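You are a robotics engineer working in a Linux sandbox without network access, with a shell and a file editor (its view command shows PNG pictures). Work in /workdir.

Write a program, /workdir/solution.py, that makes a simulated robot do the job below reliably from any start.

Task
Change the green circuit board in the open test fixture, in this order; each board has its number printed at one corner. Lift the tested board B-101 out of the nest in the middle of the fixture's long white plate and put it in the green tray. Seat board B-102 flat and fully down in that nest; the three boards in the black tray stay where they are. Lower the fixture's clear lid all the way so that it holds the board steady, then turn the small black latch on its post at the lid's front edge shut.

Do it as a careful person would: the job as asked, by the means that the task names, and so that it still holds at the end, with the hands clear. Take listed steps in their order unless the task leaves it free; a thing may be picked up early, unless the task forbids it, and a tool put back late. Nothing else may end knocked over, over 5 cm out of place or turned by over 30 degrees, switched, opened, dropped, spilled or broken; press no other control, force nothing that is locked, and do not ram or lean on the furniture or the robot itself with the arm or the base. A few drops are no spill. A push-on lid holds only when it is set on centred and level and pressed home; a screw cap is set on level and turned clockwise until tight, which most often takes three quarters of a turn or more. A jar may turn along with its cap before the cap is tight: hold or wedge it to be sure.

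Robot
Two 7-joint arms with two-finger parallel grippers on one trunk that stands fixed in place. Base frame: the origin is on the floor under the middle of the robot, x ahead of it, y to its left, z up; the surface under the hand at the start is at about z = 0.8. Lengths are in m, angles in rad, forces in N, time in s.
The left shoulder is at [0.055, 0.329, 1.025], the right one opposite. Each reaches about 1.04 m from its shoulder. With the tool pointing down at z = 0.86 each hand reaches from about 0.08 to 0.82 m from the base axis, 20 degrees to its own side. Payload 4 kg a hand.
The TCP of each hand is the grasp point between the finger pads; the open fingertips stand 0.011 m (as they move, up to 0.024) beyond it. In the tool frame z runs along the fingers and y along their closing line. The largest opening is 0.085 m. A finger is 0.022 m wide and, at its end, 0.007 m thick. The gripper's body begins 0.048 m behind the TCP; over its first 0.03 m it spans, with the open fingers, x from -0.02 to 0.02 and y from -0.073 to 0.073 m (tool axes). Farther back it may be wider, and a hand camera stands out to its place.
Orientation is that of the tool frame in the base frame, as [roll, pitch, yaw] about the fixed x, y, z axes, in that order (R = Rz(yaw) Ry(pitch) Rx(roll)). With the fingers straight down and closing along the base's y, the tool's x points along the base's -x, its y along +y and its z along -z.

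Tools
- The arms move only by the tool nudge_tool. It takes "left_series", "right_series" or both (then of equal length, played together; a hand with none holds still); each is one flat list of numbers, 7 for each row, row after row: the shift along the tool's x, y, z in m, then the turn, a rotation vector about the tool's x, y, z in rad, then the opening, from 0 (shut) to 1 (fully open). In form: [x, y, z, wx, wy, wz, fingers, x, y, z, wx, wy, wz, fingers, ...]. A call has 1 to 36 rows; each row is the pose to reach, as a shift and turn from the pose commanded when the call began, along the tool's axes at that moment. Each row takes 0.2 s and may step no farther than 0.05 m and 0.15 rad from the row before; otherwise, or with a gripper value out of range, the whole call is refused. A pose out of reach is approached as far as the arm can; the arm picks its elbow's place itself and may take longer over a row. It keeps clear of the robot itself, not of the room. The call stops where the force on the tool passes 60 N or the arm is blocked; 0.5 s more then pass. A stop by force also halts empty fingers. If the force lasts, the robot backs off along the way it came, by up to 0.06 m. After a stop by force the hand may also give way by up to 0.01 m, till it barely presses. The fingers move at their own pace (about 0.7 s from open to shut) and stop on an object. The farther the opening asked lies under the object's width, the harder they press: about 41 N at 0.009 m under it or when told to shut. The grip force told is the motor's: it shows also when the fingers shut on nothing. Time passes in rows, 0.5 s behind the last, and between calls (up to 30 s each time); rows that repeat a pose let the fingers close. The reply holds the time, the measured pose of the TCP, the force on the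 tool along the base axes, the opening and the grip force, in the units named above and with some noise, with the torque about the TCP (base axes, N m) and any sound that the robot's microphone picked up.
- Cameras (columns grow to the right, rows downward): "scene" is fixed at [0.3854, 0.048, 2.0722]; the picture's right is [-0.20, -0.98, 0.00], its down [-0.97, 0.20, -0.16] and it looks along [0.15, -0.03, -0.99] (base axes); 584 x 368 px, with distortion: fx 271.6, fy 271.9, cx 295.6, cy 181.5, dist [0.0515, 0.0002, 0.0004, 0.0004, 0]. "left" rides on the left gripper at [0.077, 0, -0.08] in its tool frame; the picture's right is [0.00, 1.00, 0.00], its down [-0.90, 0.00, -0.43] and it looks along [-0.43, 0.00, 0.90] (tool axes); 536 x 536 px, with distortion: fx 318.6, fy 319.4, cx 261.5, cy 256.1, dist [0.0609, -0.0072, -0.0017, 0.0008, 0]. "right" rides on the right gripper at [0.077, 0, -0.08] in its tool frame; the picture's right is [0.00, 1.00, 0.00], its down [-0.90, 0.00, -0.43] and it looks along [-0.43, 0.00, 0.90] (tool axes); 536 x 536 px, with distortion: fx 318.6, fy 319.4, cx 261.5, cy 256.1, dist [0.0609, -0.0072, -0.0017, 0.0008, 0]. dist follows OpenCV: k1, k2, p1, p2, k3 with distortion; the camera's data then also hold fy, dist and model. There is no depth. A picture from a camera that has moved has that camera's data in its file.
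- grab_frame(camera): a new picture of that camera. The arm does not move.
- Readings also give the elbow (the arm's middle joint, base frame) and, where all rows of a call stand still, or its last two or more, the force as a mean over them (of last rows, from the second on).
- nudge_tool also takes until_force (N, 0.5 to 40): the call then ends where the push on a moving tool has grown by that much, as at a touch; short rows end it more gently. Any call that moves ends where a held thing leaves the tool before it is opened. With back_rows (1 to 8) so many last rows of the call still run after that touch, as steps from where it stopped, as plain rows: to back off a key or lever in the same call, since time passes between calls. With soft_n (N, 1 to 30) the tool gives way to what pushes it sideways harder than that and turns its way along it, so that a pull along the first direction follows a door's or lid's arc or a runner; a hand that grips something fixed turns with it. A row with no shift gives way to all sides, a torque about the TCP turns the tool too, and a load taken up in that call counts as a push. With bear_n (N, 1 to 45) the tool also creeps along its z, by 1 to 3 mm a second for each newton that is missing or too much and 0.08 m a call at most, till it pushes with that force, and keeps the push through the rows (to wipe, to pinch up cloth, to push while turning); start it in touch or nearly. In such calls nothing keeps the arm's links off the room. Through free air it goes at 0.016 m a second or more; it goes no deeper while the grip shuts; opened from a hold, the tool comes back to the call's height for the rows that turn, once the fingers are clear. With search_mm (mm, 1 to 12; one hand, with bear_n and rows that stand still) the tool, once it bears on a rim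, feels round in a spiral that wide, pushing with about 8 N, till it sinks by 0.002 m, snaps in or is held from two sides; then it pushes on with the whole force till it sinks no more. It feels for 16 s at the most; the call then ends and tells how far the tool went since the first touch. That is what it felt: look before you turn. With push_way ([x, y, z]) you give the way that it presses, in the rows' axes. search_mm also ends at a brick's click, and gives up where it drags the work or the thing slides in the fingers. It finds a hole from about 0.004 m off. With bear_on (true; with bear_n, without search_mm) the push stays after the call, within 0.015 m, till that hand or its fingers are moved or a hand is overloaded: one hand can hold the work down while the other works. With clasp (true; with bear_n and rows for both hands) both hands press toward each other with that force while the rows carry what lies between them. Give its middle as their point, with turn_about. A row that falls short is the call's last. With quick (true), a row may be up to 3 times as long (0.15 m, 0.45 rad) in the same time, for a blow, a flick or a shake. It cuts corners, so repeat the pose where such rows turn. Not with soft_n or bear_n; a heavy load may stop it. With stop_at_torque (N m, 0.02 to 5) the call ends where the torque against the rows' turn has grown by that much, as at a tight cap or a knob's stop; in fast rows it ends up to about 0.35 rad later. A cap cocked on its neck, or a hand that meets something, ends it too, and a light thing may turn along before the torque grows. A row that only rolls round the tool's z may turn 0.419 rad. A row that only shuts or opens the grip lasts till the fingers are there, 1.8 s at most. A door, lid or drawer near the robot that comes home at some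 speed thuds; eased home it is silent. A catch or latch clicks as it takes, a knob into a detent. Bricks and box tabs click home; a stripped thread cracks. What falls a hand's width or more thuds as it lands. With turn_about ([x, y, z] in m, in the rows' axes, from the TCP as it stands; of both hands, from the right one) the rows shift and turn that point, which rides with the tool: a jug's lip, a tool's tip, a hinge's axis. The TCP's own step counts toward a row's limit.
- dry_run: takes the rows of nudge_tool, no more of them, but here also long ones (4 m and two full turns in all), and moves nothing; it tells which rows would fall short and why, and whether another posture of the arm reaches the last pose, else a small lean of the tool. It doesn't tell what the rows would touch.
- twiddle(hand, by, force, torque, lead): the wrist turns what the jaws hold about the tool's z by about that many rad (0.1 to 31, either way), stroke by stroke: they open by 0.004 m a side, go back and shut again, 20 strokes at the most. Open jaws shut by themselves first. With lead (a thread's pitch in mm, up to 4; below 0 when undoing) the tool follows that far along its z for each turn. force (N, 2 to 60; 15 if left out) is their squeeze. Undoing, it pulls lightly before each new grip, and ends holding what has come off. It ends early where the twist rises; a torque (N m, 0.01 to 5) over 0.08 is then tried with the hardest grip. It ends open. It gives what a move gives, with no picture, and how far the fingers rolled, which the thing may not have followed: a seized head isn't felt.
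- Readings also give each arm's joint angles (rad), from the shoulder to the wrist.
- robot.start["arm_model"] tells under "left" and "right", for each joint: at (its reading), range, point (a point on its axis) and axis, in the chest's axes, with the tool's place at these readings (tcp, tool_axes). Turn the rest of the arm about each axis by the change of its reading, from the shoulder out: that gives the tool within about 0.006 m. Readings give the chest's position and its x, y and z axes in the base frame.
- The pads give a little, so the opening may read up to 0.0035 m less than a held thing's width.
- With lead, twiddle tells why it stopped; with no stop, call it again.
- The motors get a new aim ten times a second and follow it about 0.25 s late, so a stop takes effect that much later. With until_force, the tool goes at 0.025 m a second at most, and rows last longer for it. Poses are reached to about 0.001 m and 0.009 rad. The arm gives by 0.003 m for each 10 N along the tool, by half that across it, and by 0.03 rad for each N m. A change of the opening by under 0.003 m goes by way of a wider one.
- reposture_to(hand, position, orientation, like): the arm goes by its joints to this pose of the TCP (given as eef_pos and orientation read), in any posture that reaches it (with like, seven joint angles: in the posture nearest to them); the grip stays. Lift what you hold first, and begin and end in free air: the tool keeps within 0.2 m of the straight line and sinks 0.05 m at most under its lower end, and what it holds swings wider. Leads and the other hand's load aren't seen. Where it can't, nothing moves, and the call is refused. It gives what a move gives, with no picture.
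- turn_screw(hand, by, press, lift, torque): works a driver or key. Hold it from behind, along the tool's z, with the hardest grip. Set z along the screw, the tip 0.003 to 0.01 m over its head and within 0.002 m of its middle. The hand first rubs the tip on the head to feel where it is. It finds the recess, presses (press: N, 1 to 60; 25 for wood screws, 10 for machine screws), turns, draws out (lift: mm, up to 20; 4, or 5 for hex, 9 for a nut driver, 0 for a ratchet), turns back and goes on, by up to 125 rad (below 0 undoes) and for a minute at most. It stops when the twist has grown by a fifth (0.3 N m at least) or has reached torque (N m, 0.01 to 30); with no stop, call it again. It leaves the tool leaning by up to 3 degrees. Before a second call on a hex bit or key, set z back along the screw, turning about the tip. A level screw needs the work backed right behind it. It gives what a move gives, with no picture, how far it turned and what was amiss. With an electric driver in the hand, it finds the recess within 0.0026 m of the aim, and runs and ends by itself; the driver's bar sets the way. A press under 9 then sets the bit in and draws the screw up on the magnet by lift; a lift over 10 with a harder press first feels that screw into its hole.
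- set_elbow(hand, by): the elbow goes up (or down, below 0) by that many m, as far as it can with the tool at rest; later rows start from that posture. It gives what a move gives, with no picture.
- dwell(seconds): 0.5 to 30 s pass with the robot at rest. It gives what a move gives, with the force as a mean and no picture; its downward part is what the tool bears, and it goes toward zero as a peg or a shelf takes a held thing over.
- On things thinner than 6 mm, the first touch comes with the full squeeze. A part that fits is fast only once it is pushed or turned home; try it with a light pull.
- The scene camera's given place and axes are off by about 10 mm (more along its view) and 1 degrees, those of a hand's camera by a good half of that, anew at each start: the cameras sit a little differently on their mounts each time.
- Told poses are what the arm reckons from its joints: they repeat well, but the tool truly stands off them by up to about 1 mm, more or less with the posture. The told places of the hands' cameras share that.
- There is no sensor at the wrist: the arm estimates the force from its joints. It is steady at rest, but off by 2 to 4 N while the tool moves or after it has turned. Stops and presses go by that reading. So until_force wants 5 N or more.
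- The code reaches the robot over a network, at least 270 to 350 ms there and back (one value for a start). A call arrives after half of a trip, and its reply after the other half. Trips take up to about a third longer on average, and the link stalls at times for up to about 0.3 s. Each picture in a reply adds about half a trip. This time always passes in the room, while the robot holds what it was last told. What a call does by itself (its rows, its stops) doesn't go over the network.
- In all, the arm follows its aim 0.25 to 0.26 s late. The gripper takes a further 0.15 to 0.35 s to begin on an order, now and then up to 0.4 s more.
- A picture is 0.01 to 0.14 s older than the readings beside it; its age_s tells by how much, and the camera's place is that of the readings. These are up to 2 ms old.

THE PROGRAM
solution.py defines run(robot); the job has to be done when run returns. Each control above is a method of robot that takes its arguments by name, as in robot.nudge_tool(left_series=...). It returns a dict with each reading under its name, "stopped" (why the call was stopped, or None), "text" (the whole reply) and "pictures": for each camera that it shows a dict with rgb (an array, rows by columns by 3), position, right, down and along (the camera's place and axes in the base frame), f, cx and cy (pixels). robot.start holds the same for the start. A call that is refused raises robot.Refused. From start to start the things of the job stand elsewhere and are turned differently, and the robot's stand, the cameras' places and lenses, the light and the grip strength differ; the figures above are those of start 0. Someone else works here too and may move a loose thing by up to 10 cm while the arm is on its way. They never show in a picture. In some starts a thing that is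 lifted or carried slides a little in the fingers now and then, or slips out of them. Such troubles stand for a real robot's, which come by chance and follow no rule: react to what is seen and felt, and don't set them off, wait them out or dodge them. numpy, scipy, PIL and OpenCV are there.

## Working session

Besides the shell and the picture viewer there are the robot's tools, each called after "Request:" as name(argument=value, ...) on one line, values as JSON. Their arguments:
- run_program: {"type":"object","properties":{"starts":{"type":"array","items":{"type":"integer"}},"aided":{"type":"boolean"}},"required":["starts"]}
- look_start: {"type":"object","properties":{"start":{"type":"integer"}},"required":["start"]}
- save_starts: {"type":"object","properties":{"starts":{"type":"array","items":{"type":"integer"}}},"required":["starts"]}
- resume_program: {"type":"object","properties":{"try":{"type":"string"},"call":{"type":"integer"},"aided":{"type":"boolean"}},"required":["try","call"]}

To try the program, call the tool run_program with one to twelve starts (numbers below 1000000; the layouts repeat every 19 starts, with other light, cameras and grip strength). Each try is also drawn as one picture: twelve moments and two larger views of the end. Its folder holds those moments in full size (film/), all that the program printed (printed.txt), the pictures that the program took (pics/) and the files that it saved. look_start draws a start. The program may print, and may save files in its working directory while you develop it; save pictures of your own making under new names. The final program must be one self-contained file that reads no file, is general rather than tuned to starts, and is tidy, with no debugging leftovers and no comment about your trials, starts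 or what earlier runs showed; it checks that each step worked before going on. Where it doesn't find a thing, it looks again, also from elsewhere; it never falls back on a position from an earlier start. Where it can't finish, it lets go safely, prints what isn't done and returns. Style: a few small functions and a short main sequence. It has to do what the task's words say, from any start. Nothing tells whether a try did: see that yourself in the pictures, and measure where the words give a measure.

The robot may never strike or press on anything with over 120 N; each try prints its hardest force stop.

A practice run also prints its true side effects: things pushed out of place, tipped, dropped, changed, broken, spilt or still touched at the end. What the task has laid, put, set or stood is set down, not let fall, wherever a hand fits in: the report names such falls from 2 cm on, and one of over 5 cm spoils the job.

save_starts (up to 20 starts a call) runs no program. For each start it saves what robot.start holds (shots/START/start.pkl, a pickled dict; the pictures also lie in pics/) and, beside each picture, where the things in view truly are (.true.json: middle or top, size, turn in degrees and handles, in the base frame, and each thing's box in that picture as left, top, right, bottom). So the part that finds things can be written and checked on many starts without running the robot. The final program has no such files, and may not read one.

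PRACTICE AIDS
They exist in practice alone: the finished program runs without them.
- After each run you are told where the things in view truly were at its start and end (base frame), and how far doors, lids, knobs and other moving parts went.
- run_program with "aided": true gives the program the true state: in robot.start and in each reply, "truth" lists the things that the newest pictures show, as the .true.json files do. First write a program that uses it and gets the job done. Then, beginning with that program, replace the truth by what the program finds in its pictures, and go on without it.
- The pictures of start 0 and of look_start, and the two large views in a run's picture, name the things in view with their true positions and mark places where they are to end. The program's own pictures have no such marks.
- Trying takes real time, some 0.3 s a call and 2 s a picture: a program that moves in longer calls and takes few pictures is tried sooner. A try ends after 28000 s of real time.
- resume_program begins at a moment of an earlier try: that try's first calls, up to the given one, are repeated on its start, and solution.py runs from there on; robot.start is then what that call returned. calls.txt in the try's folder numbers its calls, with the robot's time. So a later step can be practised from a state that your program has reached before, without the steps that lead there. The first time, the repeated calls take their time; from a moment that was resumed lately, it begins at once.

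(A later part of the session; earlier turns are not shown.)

Request:
run_program(starts=[5,10,2], aided=true)

```text
start 5: the program ran to its end; ended at 708 s after 377 calls; force stops 0; side effects: module was pushed out of place; picture: runs/017_start5/film.png
truly, at the start (base frame, m): circuit board middle [0.742, 0.227, 0.909], turned 90.0 degrees; green tray top [0.223, -0.248, 0.803], turned 4.0 degrees; circuit board middle [0.325, 0.238, 0.809], turned -27.0 degrees; board nest top [0.742, 0.227, 0.9], turned 90.0 degrees; acrylic fixture lid middle [0.889, 0.219, 1.099], turned to 72.0 degrees (shut 0.0, open 72.0); lid latch middle [0.627, 0.084, 0.936], turned to 90.0 degrees (shut 0.0, open 90.0); module cover middle [0.548, 0.399, 0.979], turned 90.0 degrees; electronics module middle [0.54, 0.399, 0.971], turned 90.0 degrees; circuit board middle [0.474, -0.335, 0.813], turned 87.0 degrees; board tray middle [0.52, -0.395, 0.811], turned 90.0 degrees; module cover middle [0.505, 0.185, 0.818], turned 86.0 degrees; pass tray middle [0.223, -0.248, 0.811], turned 4.0 degrees; circuit board middle [0.567, -0.335, 0.813], turned 93.0 degrees; electronics module middle [0.497, 0.186, 0.81], turned 86.0 degrees; circuit board middle [0.566, -0.454, 0.813], turned 89.0 degrees; module cover middle [0.52, 0.535, 0.818], turned 93.0 degrees
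truly, at the end (base frame, m): circuit board middle [0.506, 0.08, 0.809], turned 2.0 degrees; green tray top [0.223, -0.248, 0.803], turned 4.0 degrees; circuit board middle [0.325, 0.238, 0.809], turned -27.0 degrees; board nest top [0.742, 0.227, 0.9], turned 90.0 degrees; acrylic fixture lid middle [0.889, 0.219, 1.099], turned to 72.0 degrees (shut 0.0, open 72.0); lid latch middle [0.627, 0.084, 0.936], turned to 90.0 degrees (shut 0.0, open 90.0); white nest plate middle [0.742, 0.213, 0.9], turned 90.0 degrees; module cover middle [0.548, 0.399, 0.979], turned 90.0 degrees; tray-side clamp lever middle [0.76, -0.065, 0.955], turned to -0.0 degrees (shut 0.0, open 58.0); electronics module middle [0.54, 0.399, 0.971], turned 90.0 degrees; module cover middle [0.451, 0.169, 0.818], turned 27.0 degrees; sprung pressure fingers middle [0.872, 0.217, 1.104], slid to -0.0 (shut 0.0, open 0.003); tray-side clamp arm middle [0.76, -0.044, 0.915], turned to 0.0 degrees (shut 0.0, open 90.0); electronics module middle [0.447, 0.176, 0.81], turned 27.0 degrees; circuit board middle [0.567, -0.335, 0.813], turned 93.0 degrees; grey module case middle [0.497, -0.02, 0.807], turned 90.0 degrees
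truly, parts that move: acrylic fixture lid turns from 0 (shut) to 72 (open) degrees: 72 at the start, 72 to 72 on the way, 72 at the end; lid latch turns from 0 (shut) to 90 (open) degrees: 90 at the start, 90 to 90 on the way, 90 at the end; tray-side clamp lever turns from 0 (shut) to 58 (open) degrees: -0 at the start, -0 to -0 on the way, -0 at the end; sprung pressure fingers slides from 0 (shut) to 3 (open) mm: -0 at the start, -0 to -0 on the way, -0 at the end; tray-side clamp arm turns from 0 (shut) to 90 (open) degrees: 0 at the start, 0 to 0 on the way, 0 at the end; console-side clamp arm turns from 0 (shut) to 90 (open) degrees: 0 at the start, 0 to 0 on the way, 0 at the end; console-side clamp lever turns from 0 (shut) to 58 (open) degrees: -0 at the start, -0 to -0 on the way, -0 at the end; air cylinder barrel turns from 0 (shut) to -40 (open) degrees: -34.5 at the start, -34.5 to -34.5 on the way, -34.5 at the end
   slipped
drop up -192 [([-203, -37, -68], 91, 0)]
drop up -179 [([-189, -40, -68], 93, 0)]
   slipped
drop down -179 [([-147, -27, -92], 91, 180)]
   slid [([-240, -145, -92], 6, 180)]
   turned [([-289, -150, -92], 6, 0)]
drop up -128 [([-162, 21, -89], 116, 168)]
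   slid [([-231, -136, -89], 22, 167)]
   slid [([-227, -130, -92], 26, 180)]
   slid [([-237, -146, -92], 1, 180)]
   turned [([-237, -146, -92], 1, 180)]
   turned [([-237, -146, -92], 1, 180)]
   turned [([-237, -146, -92], 1, 180)]
   turned [([-237, -146, -92], 1, 180)]
   turned [([-237, -146, -92], 1, 180)]
   turned [([-237, -146, -92], 1, 180)]
   turned [([-237, -147, -92], 1, 180)]
   turned [([-237, -147, -92], 1, 180)]
   turned [([-237, -147, -92], 1, 180)]
   turned [([-237, -147, -92], 2, 180)]
   turned [([-237, -147, -92], 2, 180)]
   turned [([-237, -147, -92], 2, 180)]
   turned [([-237, -147, -92], 2, 180)]
   turned [([-236, -147, -92], 2, 180)]
   turned [([-236, -147, -92], 2, 180)]

start 10: the program ran to its end; ended at 331 s after 368 calls; force stops 0; side effects: board was dropped, not set down; picture: runs/017_start10/film.png
truly, at the start (base frame, m): circuit board middle [0.742, 0.077, 0.909], turned 90.0 degrees; green tray top [0.3, -0.3, 0.803], turned 28.0 degrees; circuit board middle [0.33, 0.087, 0.809], turned 107.0 degrees; board nest top [0.742, 0.077, 0.9], turned 90.0 degrees; acrylic fixture lid middle [0.889, 0.069, 1.099], turned to 72.0 degrees (shut 0.0, open 72.0); lid latch middle [0.627, -0.066, 0.936], turned to 90.0 degrees (shut 0.0, open 90.0); module cover middle [0.548, 0.249, 0.979], turned 90.0 degrees; electronics module middle [0.54, 0.249, 0.971], turned 90.0 degrees; grey case cover middle [0.5, -0.285, 0.806], turned 94.0 degrees; programming plug middle [0.45, 0.495, 0.847], turned 90.0 degrees; tray-side clamp lever middle [0.76, -0.215, 0.955], turned to -0.0 degrees (shut 0.0, open 58.0); module cover middle [0.52, 0.385, 0.818], turned 93.0 degrees; circuit board middle [0.474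, -0.485, 0.813], turned 87.0 degrees; electronics module middle [0.512, 0.385, 0.81], turned 93.0 degrees; circuit board middle [0.567, -0.485, 0.813], turned 93.0 degrees; grey module case middle [0.497, -0.17, 0.807], turned 90.0 degrees
truly, at the end (base frame, m): circuit board middle [0.586, 0.04, 0.812], turned 83.0 degrees; green tray top [0.3, -0.3, 0.803], turned 28.0 degrees; circuit board middle [0.33, 0.087, 0.809], turned 107.0 degrees; board nest top [0.742, 0.077, 0.9], turned 90.0 degrees; acrylic fixture lid middle [0.889, 0.069, 1.099], turned to 72.0 degrees (shut 0.0, open 72.0); lid latch middle [0.627, -0.066, 0.936], turned to 90.0 degrees (shut 0.0, open 90.0); pass tray middle [0.3, -0.3, 0.811], turned 28.0 degrees; tray-side clamp lever middle [0.76, -0.215, 0.955], turned to -0.0 degrees (shut 0.0, open 58.0); grey module case middle [0.497, -0.17, 0.807], turned 90.0 degrees; tray-side clamp arm middle [0.76, -0.194, 0.915], turned to 0.0 degrees (shut 0.0, open 90.0); grey case cover middle [0.5, -0.285, 0.806], turned 94.0 degrees; circuit board middle [0.567, -0.485, 0.813], turned 93.0 degrees; circuit board middle [0.474, -0.485, 0.813], turned 87.0 degrees; board tray middle [0.52, -0.545, 0.811], turned 90.0 degrees; module cover middle [0.502, 0.036, 0.818], turned 88.0 degrees; electronics module middle [0.494, 0.036, 0.81], turned 88.0 degrees
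truly, parts that move: acrylic fixture lid turns from 0 (shut) to 72 (open) degrees: 72 at the start, 72 to 72 on the way, 72 at the end; lid latch turns from 0 (shut) to 90 (open) degrees: 90 at the start, 90 to 90 on the way, 90 at the end; tray-side clamp lever turns from 0 (shut) to 58 (open) degrees: -0 at the start, -0 to -0 on the way, -0 at the end; tray-side clamp arm turns from 0 (shut) to 90 (open) degrees: 0 at the start, 0 to 0 on the way, 0 at the end; flash button slides from 0 (shut) to 4 (open) mm: -0 at the start, -0 to -0 on the way, -0 at the end; sprung pressure fingers slides from 0 (shut) to 3 (open) mm: -0 at the start, -0 to -0 on the way, -0 at the end; console-side clamp lever turns from 0 (shut) to 58 (open) degrees: -0 at the start, -0 to -0 on the way, -0 at the end; console-side clamp arm turns from 0 (shut) to 90 (open) degrees: 0 at the start, 0 to 0 on the way, 0 at the end
drop down -154 [([-157, -37, -88], 83, 167)]
board B-101 was not found

start 2: the program ran to its end; ended at 631 s after 357 calls; force stops 0; side effects: module was pushed out of place; board was dropped, not set down; picture: runs/017_start2/film.png
truly, at the start (base frame, m): circuit board middle [0.792, 0.127, 0.909], turned 90.0 degrees; green tray top [0.322, -0.326, 0.803], turned 97.0 degrees; circuit board middle [0.376, 0.106, 0.809], turned -8.0 degrees; board nest top [0.792, 0.127, 0.9], turned 90.0 degrees; acrylic fixture lid middle [0.939, 0.119, 1.099], turned to 72.0 degrees (shut 0.0, open 72.0); lid latch middle [0.677, -0.016, 0.936], turned to 90.0 degrees (shut 0.0, open 90.0); module cover middle [0.598, 0.299, 0.979], turned 90.0 degrees; electronics module middle [0.59, 0.299, 0.971], turned 90.0 degrees; pass tray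 middle [0.322, -0.326, 0.811], turned 97.0 degrees; circuit board middle [0.524, -0.435, 0.813], turned 87.0 degrees; programming plug middle [0.5, 0.545, 0.847], turned 90.0 degrees; module cover middle [0.57, 0.435, 0.818], turned 93.0 degrees; grey case cover middle [0.55, -0.235, 0.806], turned 94.0 degrees; electronics module middle [0.562, 0.435, 0.81], turned 93.0 degrees; board tray middle [0.57, -0.495, 0.811], turned 90.0 degrees; circuit board middle [0.617, -0.435, 0.813], turned 93.0 degrees
truly, at the end (base frame, m): circuit board middle [0.559, -0.015, 0.812], turned 16.0 degrees; green tray top [0.322, -0.326, 0.803], turned 97.0 degrees; circuit board middle [0.376, 0.106, 0.809], turned -8.0 degrees; board nest top [0.792, 0.127, 0.9], turned 90.0 degrees; acrylic fixture lid middle [0.939, 0.119, 1.099], turned to 72.0 degrees (shut 0.0, open 72.0); lid latch middle [0.677, -0.016, 0.936], turned to 90.0 degrees (shut 0.0, open 90.0); module cover middle [0.598, 0.299, 0.979], turned 90.0 degrees; electronics module middle [0.59, 0.299, 0.971], turned 90.0 degrees; module cover middle [0.502, 0.055, 0.818], turned 23.0 degrees; white nest plate middle [0.792, 0.113, 0.9], turned 90.0 degrees; electronics module middle [0.499, 0.062, 0.81], turned 23.0 degrees; circuit board middle [0.524, -0.435, 0.813], turned 87.0 degrees; circuit board middle [0.617, -0.435, 0.813], turned 93.0 degrees; sprung pressure fingers middle [0.922, 0.117, 1.104], slid to -0.0 (shut 0.0, open 0.003); grey case cover middle [0.55, -0.235, 0.806], turned 94.0 degrees; tray-side clamp lever middle [0.81, -0.165, 0.955], turned to -0.0 degrees (shut 0.0, open 58.0)
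truly, parts that move: acrylic fixture lid turns from 0 (shut) to 72 (open) degrees: 72 at the start, 72 to 72 on the way, 72 at the end; lid latch turns from 0 (shut) to 90 (open) degrees: 90 at the start, 90 to 90 on the way, 90 at the end; tray-side clamp lever turns from 0 (shut) to 58 (open) degrees: -0 at the start, -0 to -0 on the way, -0 at the end; sprung pressure fingers slides from 0 (shut) to 3 (open) mm: -0 at the start, -0 to -0 on the way, -0 at the end; console-side clamp arm turns from 0 (shut) to 90 (open) degrees: 0 at the start, 0 to 0 on the way, 0 at the end; console-side clamp lever turns from 0 (shut) to 58 (open) degrees: -0 at the start, -0 to -0 on the way, -0 at the end; tray-side clamp arm turns from 0 (shut) to 90 (open) degrees: 0 at the start, 0 to 0 on the way, 0 at the end
drop down -128 [([-101, -25, 0], 90, 0)]
drop up -179 [([-141, -38, -91], 92, 0)]
drop up -178 [([-148, -45, -79], 87, 20)]
drop down -130 [([-162, 12, -88], 115, 167)]
   slid [([-235, -142, -88], 14, 167)]
   turned [([-235, -142, -88], 14, 167)]
   turned [([-235, -142, -88], 14, 167)]
   turned [([-235, -142, -88], 14, 167)]
   turned [([-235, -142, -88], 14, 167)]
   turned [([-235, -142, -88], 15, 167)]
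   turned [([-235, -142, -88], 15, 167)]
   turned [([-235, -142, -88], 15, 167)]
   turned [([-235, -142, -88], 15, 167)]
   turned [([-235, -142, -88], 15, 167)]
   turned [([-235, -142, -88], 15, 167)]
   turned [([-234, -142, -88], 15, 167)]
   turned [([-234, -142, -88], 15, 167)]
   turned [([-234, -142, -88], 15, 167)]
   turned [([-234, -142, -88], 15, 167)]
   turned [([-234, -142, -88], 15, 167)]
   turned [([-234, -142, -88], 15, 167)]
   turned [([-234, -142, -88], 15, 167)]
   turned [([-234, -142, -88], 15, 167)]
   turned [([-234, -142, -88], 15, 167)]
   turned [([-234, -143, -88], 15, 167)]
   turned [([-234, -143, -88], 16, 167)]
```

```bash
cd /workdir && ls && cat build.sh && cat src/a_geom.py
```

```text
ba.py
backup_015.py
build.sh
dev.py
ex1.py
ex2.py
ex3.py
geom.pkl
kin.py
lib0.py
mont.py
ortho.py
pics
res.sh
runs
shots
solution.py
src
start0
sum.py
summ.py
t1.py
t10.py
t11.py
t2.py
t3.py
t4.py
t5.py
t6.py
t7.py
t8.py
t9.py
util.py
vis0.py
#!/bin/bash
cd /workdir
cat src/a_geom.py src/b_view.py > dev.py
if [ "$1" = final ]; then cat src/a_geom.py src/b_view.py src/c_arm.py src/d_task.py | grep -v '# DEBUG$' > solution.py
else cat src/a_geom.py src/b_view.py src/c_arm.py src/d_task.py > solution.py; fi
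python -c "import ast;ast.parse(open('solution.py').read())"; wc -l solution.py
"""Change the board in the test fixture, lower the lid and shut the latch.

Poses are 4 x 4 matrices in the base frame, lengths are in m and angles in degrees.
A board's frame has its origin under the board's middle and x pointing away from the
white connector. The nest's frame is that of a board seated in it.
"""
from functools import cache

import cv2
import numpy as np
from numpy.linalg import inv, norm
from scipy import fft, ndimage, optimize
from scipy.spatial.transform import Rotation

BENCH_Z = 0.80
NEST_Z = BENCH_Z + 0.10
CAN_WIDTH = 0.0455              # the metal can on a board, by which it is held
BOARD_SIZE = np.array([0.094, 0.072])
TRAY_SIZE = np.array([0.170, 0.150])
TRAY_RIM, TRAY_FLOOR = 0.022, 0.005
LEAN = 25                       # at this lean of the fingers the hand camera looks straight down
UPPER_ARM, FOREARM, WRIST_TO_TCP = 0.42, 0.314, 0.31
TURNING_PLACE = (0.44, -0.02)   # far enough from the left shoulder to turn the hand any way


def log(*a): open('log.txt', 'a').write(' '.join(map(str, a)) + '\n')  # DEBUG
class Trouble(Exception):
    """A step cannot be finished."""


class Slipped(Exception):
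    """The board has left the fingers."""


# ------------------------------------------------------------------ poses

def frame(point=(0, 0, 0), yaw=0, pitch=0, roll=0):
    pose = np.eye(4)
    pose[:3, :3] = Rotation.from_euler("xyz", [roll, pitch, yaw], degrees=True).as_matrix()
    pose[:3, 3] = point
    return pose


def twist(x):
    """The pose for a shift and a rotation vector."""
    pose = frame(x[:3])
    pose[:3, :3] = Rotation.from_rotvec(x[3:6]).as_matrix()
    return pose


def carry_points(pose, points):
    return np.asarray(points) @ pose[:3, :3].T + pose[:3, 3]


def raised(pose, height):
    return frame((0, 0, height)) @ pose


def apart(one, other):
    return norm(one[:3, 3] - other[:3, 3])


def yaw_of(pose):
    return np.degrees(np.arctan2(pose[1, 0], pose[0, 0]))


def tilt_of(pose):
    return np.degrees(np.arccos(np.clip(pose[2, 2], -1, 1)))


def hand_at(point, yaw=0, lean=LEAN):
    """The tool with its fingers down and leaning toward yaw, its camera on the upper side."""
    return frame(point, yaw, -lean, 180)


def wrapped(angle):
    return (angle + 180) % 360 - 180


def between(poses, step, turn):
    """Steps through the tool poses, none longer than step or turning more than turn."""
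    def numbers(pose):
        angles = Rotation.from_matrix((pose @ frame(roll=180))[:3, :3]).as_euler("xyz", degrees=True)
        return np.r_[pose[:3, 3], angles[::-1]]

    steps = []
    for last, goal in zip(map(numbers, poses), map(numbers, poses[1:])):
        goal[3] = last[3] + wrapped(goal[3] - last[3])
        count = int(max(norm(goal[:3] - last[:3]) / step, abs(goal[3:] - last[3:]).sum() / turn)) + 1
        steps += [frame(x[:3], *x[3:]) @ frame(roll=180) for x in np.linspace(last, goal, count + 1)[1:]]
    return steps


# ------------------------------------------------------------------ shapes
# A shape is a list of edge samples: point, direction (anticlockwise round the shape) and
# +1 where the inside is darker, -1 where it is lighter, 0 where it may be either.

def box(x, y, z, size_x, size_y, shade, pitch=4.0):
    """The edge of a level rectangle, given in mm."""
    rows = []
    for side, (half, length) in enumerate(2 * [(size_x / 2, size_y), (size_y / 2, size_x)]):
        out = np.array([np.cos(side * np.pi / 2), np.sin(side * np.pi / 2), 0])
        along = np.cross((0, 0, 1), out)
        count = max(1, round(length / pitch))
        for t in (np.arange(count) + 0.5) / count - 0.5:
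            rows.append([*((x, y, z) + half * out + 0.9 * t * length * along) / 1000, *along, shade])
    return np.array(rows)


def disc(x, y, z, radius, shade, count):
    """The edge of a level circle, given in mm."""
    return np.array([[(x + radius * np.cos(a)) / 1000, (y + radius * np.sin(a)) / 1000, z / 1000,
                      -np.sin(a), np.cos(a), 0, shade]
                     for a in np.arange(count) * 2 * np.pi / count])


CORNERS = [(-1, -1), (-1, 1), (1, 1), (1, -1)]
BOARD_PARTS = np.vstack([box(0, 0, 1.6, 72, 94, 0),            # outline
                         box(6, 10, 17, 39.5, 45.2, 0),        # can
                         box(-27, 5, 10, 10.2, 34.2, -1),      # connector
                         box(5, -29, 2.6, 14, 14, 1)])         # chip
LEVELS = np.unique(BOARD_PARTS[:, 2])
BOARD_MARKS = np.vstack([disc(6 + 14 * i, 10 + 8.5 * j, 17, 1, 1, 4)               # holes in the can
                         for i in (-1, 1) for j in range(-2, 3)]
                        + [box(-27, 4 * j - 8.5, 10, 5, 2, 1, 2.5) for j in range(8)]  # slots
                        + [disc(32.1 * i, 43.1 * j, 1.6, 2.4, -1, 6) for i, j in CORNERS])  # pads
BOARD_HULL = np.array([(0.036 * i, 0.047 * j, 0) for i, j in CORNERS]
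                      + [(0.006 + 0.02 * i, 0.01 + 0.023 * j, 0.017) for i, j in CORNERS])
TILTS = [frame(pitch=tilt * np.cos(way), roll=tilt * np.sin(way))       # ways in which a board may lean
         for tilt, count in ((0, 1), (16, 8), (32, 12)) for way in np.arange(count) * 2 * np.pi / count]
NEST_BLOCKS = np.vstack([box(40.5 * i, 42.5 * j, 5, 6, 12, -1, 2.5) for i, j in CORNERS]
                        + [box(34.5 * i, 51.5 * j, 5, 18, 6, -1, 2.5) for i, j in CORNERS])

LAST_DIGIT = frame((0.0292, -0.0149, 0.0016))      # on the board's label
STROKES = {1: [(-2.3, 0), (2.3, 0), (0, 0), (0, 6.3), (-2, 5.3)],
           2: [(2.4, 0), (-2.2, 0), (-2, 1), (1.5, 3.8), (1.9, 5), (1.2, 6.1), (-1.4, 6.1), (-2.1, 4.8)],
           3: [(-2.1, 1.3), (-1, 0), (1, 0), (2, 1.6), (0, 3.3), (1.8, 5), (0.9, 6.3), (-1, 6.3), (-2, 5.1)]}

# The fixture, in the nest's frame.
HINGE = frame((0.193, -0.057, 0.019))
HANDLE = frame((-0.3155, 0, 0.013))                # the middle of the lid's bar, from the hinge
LATCH = frame((-0.115, -0.142, 0.032))             # shut, its wing points along -x
LANE = [(-0.33, -0.025, 0), (-0.18, -0.025, 0)]    # leads to the nest between the stand and the latch
STRIP = frame((-0.24, -0.145, -0.082))             # free bench between the module and the grey case
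FIXED = np.array([(-2.0, 2.0, -2.0, 2.0, -0.075),          # x from, to, y from, to, top: low things
                  (-0.12, 0.3, -0.36, 0.36, -0.018),       # the fixture's base
                  (-0.065, 0.065, -0.3, 0.3, 0.012),       # the white plate and its guides
                  (-0.04, 0.08, -0.34, -0.23, 0.11),       # clamps
                  (-0.04, 0.08, 0.21, 0.32, 0.11),
                  (-0.14, -0.10, -0.17, -0.12, 0.046),     # latch
                  (-0.275, -0.115, 0.083, 0.26, 0.086)])   # the stand before the fixture

# Spheres (x, y, z, radius) round the hand in the tool's frame, and round a board in its own.
HAND = np.array([(0, 0.05, -0.062, 0.025), (0, -0.05, -0.062, 0.025), (0, 0, -0.065, 0.025),
                 (0, 0, -0.13, 0.05), (0, 0, -0.2, 0.05), (0.077, 0, -0.095, 0.03)])
FINGERS = np.array([(0, y, 0.018, 0.025) for y in (-0.04, 0, 0.04)])
LOAD = np.array([(x, y, 0, 0.02) for x in (-0.036, 0, 0.036) for y in (-0.047, 0, 0.047)])
```

```bash
cd /workdir && cat src/b_view.py
```

```text
# ------------------------------------------------------------------ seeing

class View:
    """A picture with its camera's pose."""

    def __init__(self, picture, mount=np.eye(4)):
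        self.picture = picture
        self.told = frame(picture["position"])
        axes = np.column_stack([picture["right"], picture["down"], picture["along"]])
        self.told[:3, :3] = Rotation.from_matrix(axes).as_matrix()
        self.camera = self.told @ mount
        self.rgb = np.asarray(picture["rgb"], np.float32)
        self.grey = cv2.GaussianBlur(self.rgb.mean(axis=2), (0, 0), 0.6)
        red, green, blue = np.moveaxis(cv2.GaussianBlur(self.rgb, (0, 0), 1), -1, 0)
        self.greenness = (green - np.maximum(red, blue)) / (green + 20)

    def project(self, pose, points):
        """Pixels of points that are given in the frame pose."""
        local = carry_points(inv(self.camera) @ pose, points)
        x, y = np.moveaxis(np.clip(local[..., :2] / np.maximum(local[..., 2:], 1e-3), -2, 2), -1, 0)
        pic = self.picture
        k1, k2, p1, p2, k3 = pic.get("dist", np.zeros(5))
        r2 = x * x + y * y
        radial = 1 + r2 * (k1 + r2 * (k2 + r2 * k3))
        u = x * radial + 2 * p1 * x * y + p2 * (r2 + 2 * x * x)
        v = y * radial + 2 * p2 * x * y + p1 * (r2 + 2 * y * y)
        return np.stack([pic["f"] * u + pic["cx"], pic.get("fy", pic["f"]) * v + pic["cy"]], -1)

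    def plan(self, image, pose, count, step, outside=None):
        """The image laid on the xy plane of pose: count by count cells, the first index along x."""
        ticks = (np.arange(count) - (count - 1) / 2) * step
        points = np.stack([*np.meshgrid(ticks, ticks, indexing="ij"), np.zeros((count, count))], -1)
        border = cv2.BORDER_REPLICATE if outside is None else cv2.BORDER_CONSTANT
        return cv2.remap(image, self.project(pose, points).astype(np.float32), None,
                         cv2.INTER_LINEAR, borderMode=border, borderValue=outside or 0)

    def edges(self, pose, shape, reach):
        """For each sample of the shape, the image edge within reach (m): pixel, normal, found."""
        pixels = self.project(pose, shape[:, :3])
        along = self.project(pose, shape[:, :3] + 1e-4 * shape[:, 3:6]) - pixels
        normal = along[:, ::-1] * (-1, 1) / (norm(along, axis=1, keepdims=True) + 1e-9)
        reach = max(1.2, reach * self.picture["f"] / apart(pose, self.camera))
        offsets = np.arange(-np.ceil(reach) - 1, np.ceil(reach) + 1.1, 0.5)
        spots = pixels[:, None] + offsets[:, None] * normal[:, None]
        grey = ndimage.map_coordinates(self.grey, [spots[..., 1], spots[..., 0]], cval=np.nan)
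        rise = np.nan_to_num(grey[:, 2:] - grey[:, :-2])
        rise = np.where(shape[:, 6:], rise * shape[:, 6:], abs(rise))
        before, here, after = rise[:, :-2], rise[:, 1:-1], rise[:, 2:]
        offsets = offsets[2:-2] + 0.25 * (before - after) / np.minimum(before - 2 * here + after, -1e-6)
        peak = (here >= before) & (here >= after) & (here > 2.5)
        score = np.sqrt(here * peak + 0.0) * np.exp(-(offsets / reach) ** 2)
        best = np.arange(len(shape)), score.argmax(axis=1)
        found = peak[best]
        return pixels + np.where(found, offsets[best], 0)[:, None] * normal, normal, found

    def fit(self, pose, stages, stiff=0.5):
        """Move pose till the shapes lie on the image's edges; stages are (shape, reach)."""
        for shape, reach in stages:
            pixels, normal, found = self.edges(pose, shape, reach)

            def misses(x):
                off = (self.project(pose @ twist(x), shape[:, :3]) - pixels) * normal
                return np.r_[off.sum(axis=1) * found, 10 * x[:3], stiff * x[3:5], 0.5 * x[5]]

            pose = pose @ twist(optimize.least_squares(
                misses, np.zeros(6), loss="cauchy", f_scale=300 * reach,
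                x_scale=3 * [1e-3] + 3 * [1e-2], max_nfev=20).x)
        return pose

    def agreement(self, pose, shape, within=(0.7,)):
        """The share of the shape's samples that lie within so many pixels of an image edge."""
        spots, _, found = self.edges(pose, shape, 0.001)
        off = norm(spots - self.project(pose, shape[:, :3]), axis=1)
        return np.mean([found & (off < pixels) for pixels in within])


def edge_directions(view, pose, count, step):
    """Edges on the plane of pose as complex numbers: size up to 1, angle twice the edge's."""
    grey = cv2.GaussianBlur(view.plan(view.grey, pose, 2 * count, step / 2), (0, 0), 0.7)
    slope = np.gradient(grey, axis=0) + 1j * np.gradient(grey, axis=1)
    field = slope ** 2 / (abs(slope) ** 2 + (0.04 * grey + 1) ** 2)
    return ndimage.gaussian_filter(field.reshape(count, 2, count, 2).mean(axis=(1, 3)), 0.6)


@cache
def board_stamps(count, step):
    """The spectra of a board's edges for each yaw (in steps of 5) and each of its levels."""
    stamps = np.zeros((72, len(LEVELS), count, count), np.complex64)
    for turn, stamp in enumerate(stamps):
        cells = np.round(carry_points(frame(yaw=5 * turn), BOARD_PARTS[:, :3]) / step).astype(int) % count
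        along = carry_points(frame(yaw=5 * turn), BOARD_PARTS[:, 3:6])
        stamp[LEVELS.searchsorted(BOARD_PARTS[:, 2]), cells[:, 0], cells[:, 1]] = -(along @ (1, 1j, 0)) ** 2
    return fft.fft2(stamps).conj() / len(BOARD_PARTS)


def board_guesses(view, plane, count=256, step=0.002):
    """Places on the xy plane of that pose that look like a board lying on it: (score, pose), best first."""
    edges = np.complex64([edge_directions(view, plane @ frame((0, 0, z)), count, step) for z in LEVELS])
    scores = fft.ifft2((board_stamps(count, step) * fft.fft2(edges)).sum(axis=1)).real
    green = (view.plan(view.greenness, plane, count, step, 0.0) > 0.1).astype(np.float32)
    best = scores.max(axis=0) * (cv2.blur(green, 2 * (round(0.08 / step),)) > 0.05)
    peaks = np.argwhere((best == ndimage.maximum_filter(best, round(0.06 / step))) & (best > 0.15))
    return sorted(((best[i, j], plane @ frame(np.r_[(np.array([i, j]) - (count - 1) / 2) * step, 0],
                                              5 * scores[:, i, j].argmax()))
                   for i, j in peaks), key=lambda guess: -guess[0])


def fit_board(view, guess):
    """The board's pose near the guess, and how well its small marks agree."""
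    whole = np.vstack([BOARD_PARTS, BOARD_MARKS])
    pose = view.fit(guess, [(BOARD_PARTS, 0.005), (BOARD_PARTS, 0.003)], stiff=20)
    pose = view.fit(pose, [(BOARD_PARTS, 0.002), (whole, 0.001), (whole, 0.0007)])
    return pose, view.agreement(pose, BOARD_MARKS)


def board_at(view, guess):
    """The pose of a board that lies or leans at about the guess, or None."""
    fits = [fit_board(view, guess)]
    if fits[0][1] < 0.8:
        leaning = [found for tilt in TILTS for found in board_guesses(view, guess @ tilt, 96)[:1]]
        fits += [fit_board(view, pose) for _, pose in sorted(leaning, key=lambda found: -found[0])[:2]]
    pose, agreement = max(fits, key=lambda fit: fit[1])
    log("   at", pose[:3, 3], round(yaw_of(pose), 1), round(tilt_of(pose), 1), [round(fit[1], 2) for fit in fits])  # DEBUG
    return pose if agreement > 0.55 else None


def boards_in(view, heights):
    """Poses of the boards that the picture shows at about these heights, from its middle outward."""
    eye, along = view.camera[:3, 3], view.camera[:3, 2]
    for z in heights:
        middle = frame(eye + along * (z - eye[2]) / along[2])
        guesses = [guess for _, guess in board_guesses(view, middle)[:3]]
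        for guess in sorted(guesses, key=lambda guess: apart(guess, middle)):
            pose = board_at(view, guess)
            if pose is not None:
                yield pose


def board_near(view, guess):
    """The pose of the board at the guess, else of one elsewhere in the picture, else None."""
    pose = board_at(view, guess)
    return next(boards_in(view, guess[2, 3] + np.array([0, 0.012, -0.012])), None) if pose is None else pose


def last_digit(view, board):
    """The last digit of the board's number, or None where it cannot be read."""
    patch = view.plan(view.rgb.mean(axis=2), board @ LAST_DIGIT, 44, 0.00025)[:, 6:-6]
    scores = {None: 0.58}
    for digit, stroke in STROKES.items():
        glyph = np.full((36, 24), 255, np.uint8)
        cv2.polylines(glyph, [np.int32((11.5, 30.3) * np.array(16) + np.array(stroke) * (64, -64))],
                      False, 0, 5, cv2.LINE_AA, 4)
        glyph = cv2.GaussianBlur(glyph.astype(np.float32), (0, 0), 1.5)
        scores[digit] = cv2.matchTemplate(patch, glyph, cv2.TM_CCOEFF_NORMED).max()
    log("   digit", np.array(list(scores.values())[1:]))  # DEBUG
    return max(scores, key=scores.get)


def find_rectangle(view, evidence, middle, size, enough, count=200):
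    """The pose of a level rectangle round middle with evidence +1 inside and -1 outside, or None."""
    step = size[0] / 44
    plan = view.plan(evidence.astype(np.float32), frame(middle), count, step, 0.0)
    ticks = np.arange(-36, 37) * step
    cells = np.stack([*np.meshgrid(ticks, ticks, indexing="ij"), np.zeros((73, 73))], -1)
    best, pose = enough, None
    for yaw in range(-90, 90, 3):
        beyond = (abs(carry_points(frame(yaw=-yaw), cells)[..., :2]) - size / 2).max(axis=-1) / step
        stamp = np.clip(-2 * beyond, -1, 1) * (beyond < 5)
        score = cv2.filter2D(plan, -1, stamp / abs(stamp).sum(), borderType=cv2.BORDER_CONSTANT)
        if score.max() > best:
            cell = np.array(np.unravel_index(score.argmax(), score.shape)) - (count - 1) / 2
            best, pose = score.max(), frame(middle + np.r_[cell * step, 0], yaw)
    log("   rectangle", size, round(best, 2), None if pose is None else (pose[:3, 3], round(yaw_of(pose))))  # DEBUG
    return pose


def find_tray(view, middle, board=None):
    """The pose of the green tray's floor, or None. What the fingers and the board hide counts for nothing."""
    evidence = np.where(view.greenness > 0.15, 1.0, -1.0)
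    evidence[view.rgb.max(axis=2) < 0.4 * np.median(view.grey)] = 0
    if board is not None:
        outline = cv2.convexHull(view.project(board, 1.1 * BOARD_HULL).astype(np.int32))
        cv2.fillConvexPoly(evidence, outline, 0)
    rim = find_rectangle(view, evidence, np.r_[middle[:2], BENCH_Z + TRAY_RIM], TRAY_SIZE, 0.2)
    return None if rim is None else raised(rim, TRAY_FLOOR - TRAY_RIM)


def find_upturned(view, middle):
    """The olive underside of a board that lies on its can (x along it, z down), or None."""
    red, green, blue = np.moveaxis(cv2.GaussianBlur(view.rgb, (0, 0), 2), -1, 0)
    olive = (np.minimum(red, green) - blue > 0.2 * (green + 20)) & (green > 0.9 * red)
    back = find_rectangle(view, np.where(olive, 1, -1), np.r_[middle[:2], BENCH_Z + 0.018], BOARD_SIZE, 0.5)
    return None if back is None else back @ frame(roll=180)


def handle_at(nest, angle):
    """The middle of the lid's bar when the lid is open by that angle."""
    return nest @ HINGE @ frame(pitch=angle) @ HANDLE


def lid_angle(view, nest, about):
    """How far the lid is open, by the outline of its handle; None if it isn't near about."""
    rods = ([(0, y, 0, 0, 1, 0) for y in np.linspace(-0.038, 0.038, 16)]
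            + [(x, y, 0, 1, 0, 0) for x in np.linspace(0.012, 0.03, 6) for y in (-0.05, 0.05)])
    points, along = np.hsplit(np.array(rods), 2)
    scores = {None: 0.55}
    for angle in np.arange(max(-2, about - 15), about + 15, 0.25):
        handle = handle_at(nest, angle)
        side = np.cross(along, points - (inv(handle) @ view.camera)[:3, 3])
        side *= 0.0048 / norm(side, axis=1, keepdims=True)
        outline = np.vstack([np.c_[points + sign * side, along, np.zeros(len(rods))] for sign in (1, -1)])
        scores[angle] = view.agreement(handle, outline, (1, 2, 3))
    log("   lid", [(k, round(scores[k], 2)) for k in sorted(scores, key=scores.get)[-3:]])  # DEBUG
    return max(scores, key=scores.get)


def latch_angle(view, nest):
    """How far the latch is open, by the way its black wing lies; None if that doesn't show."""
    scores = {None: 0.2}
    for angle in range(-10, 101, 2):
        patch = view.plan(view.grey, nest @ LATCH @ frame(yaw=angle) @ frame((-0.0075, 0, 0.01)), 48, 0.0005)
        strips = ndimage.uniform_filter1d(np.log(patch + 5).mean(axis=0), 3)
        scores[angle] = max(min(strips[i - 10], strips[i + 10]) - strips[i - 4:i + 5].mean() for i in range(17, 31))
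    log("   latch", [(k, round(scores[k], 2)) for k in sorted(scores, key=scores.get)[-3:]], round(scores[0], 2), round(scores[46], 2), round(scores[90], 2))  # DEBUG
    return max(scores, key=scores.get)
```

```bash
cd /workdir && cat src/c_arm.py
```

```text
# ------------------------------------------------------------------ moving

class Arm:
    """One arm with its gripper and camera."""

    def __init__(self, robot, side):
        self.robot, self.side = robot, side
        self.mount = np.eye(4)      # the camera's true pose in the frame of its told one
        self.opening = 0.085
        self.held = None            # pose of the board in the tool's frame
        self.shoulder = (np.array(robot.start["arm_model"][side]["point"][1]) @ robot.start["chest axes"]
                         + robot.start["chest position"])
        self.read(robot.start)
        self.aim = self.pose        # the pose last commanded
        self.lens = inv(self.pose) @ View(robot.grab_frame(camera=side)["pictures"][side]).told

    def read(self, reply):
        roll, pitch, yaw = np.degrees(reply[self.side + "_orientation"])
        self.pose = frame(reply[self.side + "_eef_pos"], yaw, pitch, roll)
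        self.gap = reply[self.side + "_finger_gap"]
        self.joints = np.degrees(reply[self.side + "_joint angles"])
        if reply.get("stopped"):
            self.aim = self.pose
        if self.held is not None and self.gap < 0.02:
            log("SLIPPED at", (self.pose @ self.held)[:3, 3])  # DEBUG
            self.held = None
            raise Slipped

    def look(self):
        view = View(self.robot.grab_frame(camera=self.side)["pictures"][self.side], self.mount)
        self.pose = view.told @ inv(self.lens)
        return view

    def series(self, poses):
        """The poses as the rows of a call. Their rotation vectors go on smoothly past half a turn."""
        rows, turn = [], np.zeros(3)
        for step in inv(self.aim) @ poses:
            short = Rotation.from_matrix(step[:3, :3]).as_rotvec()
            turn = min(short, short * (1 - 2 * np.pi / (norm(short) + 1e-9)), key=lambda way: norm(way - turn))
            rows += [*step[:3, 3], *turn, self.opening / 0.085]
        return {self.side + "_series": [float(value) for value in rows]}

    def move(self, *goals, step=0.04, turn=7.0, **options):
        """Go through the goals; False if the move was stopped or fell short."""
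        poses = between([self.aim, *goals], step, turn)
        while poses:
            part, poses = poses[:24], poses[24:]
            reply = self.robot.nudge_tool(**self.series(part), **options)
            log(self.side[0], reply["clock"], len(part), part[-1][:3, 3], "miss", np.round(1000 * (reply[self.side + "_eef_pos"] - part[-1][:3, 3]), 1), "yaw", round(yaw_of(part[-1])), "F", reply[self.side + "_contact_force"], reply[self.side + "_finger_gap"], np.round(reply[self.side + "_joint angles"], 1), *[t[:130] for t in reply["text"].split("chest axes")[1].split("\n")[1:]])  # DEBUG
            self.aim = part[-1]
            self.read(reply)
            if reply["stopped"] or abs(self.aim - self.pose)[:3].dot([1, 1, 1, 8]).max() > 0.08:
                self.aim = self.pose
                return False
        return True

    def reaches(self, *goals):
        reply = self.robot.dry_run(**self.series(between([self.aim, *goals], 1, 60)))
        if "every row is in reach" not in reply["text"]: log("   dry", goals[-1][:3, 3], round(yaw_of(goals[-1])), reply["text"][:200])  # DEBUG
        return "every row is in reach" in reply["text"]

    def settle(self, goal):
        """Go to the goal and correct what the arm misses it by."""
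        for _ in range(3):
            self.move(goal, goal, goal, step=0.015)
            miss = apart(goal, self.pose)
            if miss < 0.0007:
                break
            self.aim = frame((goal - self.pose)[:3, 3] * 0.0004 / miss) @ self.pose

    def grip(self, opening):
        self.opening = opening
        self.move(self.aim)

    def release(self):
        self.held = None
        self.grip(0.062)
        self.move(raised(self.pose, 0.04), step=0.015)

    def rise(self):
        self.move(raised(self.pose, max(0, BENCH_Z + 0.3 - self.pose[2, 3])))

    def go_home(self):
        """Come to the waiting place with the elbow up and every joint well inside its range."""
        point, swing = ((0.56, 0.12, 1.12), 0.5) if self.side == "left" else ((0.57, -0.36, 1.15), 0.0)
        self.rise()
        try:
            self.read(self.robot.reposture_to(
                hand=self.side, position=list(point), orientation=[np.pi, -np.radians(LEAN), 0.0],
                like=[swing, 0.3, 0.0, 1.4, 0.0, 1.1, -swing]))
            self.aim = self.pose
        except self.robot.Refused:
            log("   reposture refused")  # DEBUG
            home = hand_at(point)
            turn = self.turns_to(home)[0]
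            self.move(*[hand_at(point, part * -turn) for part in np.linspace(1, 0, 4)])
        log(self.side, "home", self.pose[:3, 3], np.radians(self.joints))  # DEBUG

    def to_wrist(self, pose):
        return carry_points(pose, (0, 0, -WRIST_TO_TCP)) - self.shoulder

    def cramped(self, pose):
        """Whether the wrist would be so near the shoulder that the arm folds up or tips backward."""
        line = self.to_wrist(pose)
        length = norm(line)
        elbow = np.arccos(min(1, (UPPER_ARM ** 2 + length ** 2 - FOREARM ** 2) / (2 * UPPER_ARM * length)))
        return length < 0.265 or np.degrees(np.arccos(line[2] / length) - elbow) < 8

    def turns_to(self, goal):
        """The two ways to turn the hand to the goal's yaw; first the one that rolls the wrist less far."""
        turn = wrapped(yaw_of(goal) - yaw_of(self.aim))
        swing = np.diff([np.degrees(np.arctan2(*self.to_wrist(pose)[1::-1])) for pose in (self.aim, goal)])[0]
        return sorted((turn, turn - np.copysign(360, turn)), key=lambda way: abs(self.joints[6] + swing - way))

    def eye_on(self, point, distance, yaw=0, lean=LEAN):
        """The tool pose that puts the point in the middle of the picture, that far from the camera."""
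        hand = hand_at((0, 0, 0), yaw, lean)
        return frame(point - carry_points(hand @ self.lens, (0, 0, distance))) @ hand


def headroom(nest, pose, spheres):
    """How far the spheres, given in the frame pose, lie above the fixed things under them."""
    x, y, z = carry_points(inv(nest) @ pose, spheres[:, :3]).T[..., None]
    radius = spheres[:, 3:]
    near, far, right, left, top = FIXED.T
    over = (x + radius > near) & (x - radius < far) & (y + radius > right) & (y - radius < left)
    return np.where(over, z - radius - top, np.inf).min()


def route(arm, nest, goal, turn, spheres):
    """Steps to the goal that keep the spheres just over the fixed things.

    Long turns are made in the open, and a board goes on and off the fixture by the lane before the nest.
    """
    low = min(arm.aim[2, 3], goal[2, 3])
    stops = [hand_at((*TURNING_PLACE, low), yaw_of(arm.aim) + part * turn)
             for part in np.linspace(0, 1, 4) if abs(turn) > 50]
    leaves, enters = ((inv(nest) @ pose)[0, 3] > -0.2 for pose in (arm.aim, goal))
    if arm.held is not None and leaves != enters:
        level = goal if enters else hand_at((0, 0, 0), yaw_of(arm.aim))
        lane = [frame(np.r_[point[:2], low] - level[:3, 3]) @ level for point in carry_points(nest, LANE)]
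        stops = stops + lane if enters else lane[::-1] + stops
    line = [arm.aim] + between([arm.aim, *stops, goal], 0.03, 6.5)
    lifts = ndimage.maximum_filter1d([max(0, -headroom(nest, pose, spheres)) for pose in line], 3)
    return [raised(pose, lift) for pose, lift in zip(line, lifts)] + [goal]


def travel(arm, nest, goals, below=0.0):
    """Go to the first goal that can be reached, along with the place so far below; its index, or None."""
    empty = arm.held is None
    load = FINGERS if empty else np.c_[carry_points(arm.held, LOAD[:, :3]), LOAD[:, 3]]
    free = [i for i, goal in enumerate(goals)
            if min(headroom(nest, raised(goal, -below), HAND), headroom(nest, goal, load - (0, 0, 0, 0.015))) > 0]
    free.sort(key=lambda i: arm.cramped(goals[i]) or arm.cramped(raised(goals[i], -below)))
    twisted = arm.joints[1] < 0 or abs(arm.joints[2]) > 90
    for from_home in [False] if not (empty and free) else [True] if twisted else [False, True]:
        if from_home:
            arm.go_home()
        for i in free:
            for turn in arm.turns_to(goals[i]):
                way = route(arm, nest, goals[i], turn, np.vstack([HAND, load]))
                if arm.reaches(*way[::len(way) // 24 + 1], goals[i], raised(goals[i], -below)):
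                    return i if arm.move(*way) else None
    return None


def hover(arm, nest, point, distance, yaw):
    """Bring the camera over the point, with the hand turned to yaw where it can be."""
    goals = [arm.eye_on(point, distance, yaw + turn, lean)
             for turn in (0, 180, 90, -90) for lean in (LEAN, 38, 10, -8 if distance > 0.25 else 48)]
    return travel(arm, nest, goals) is not None
```

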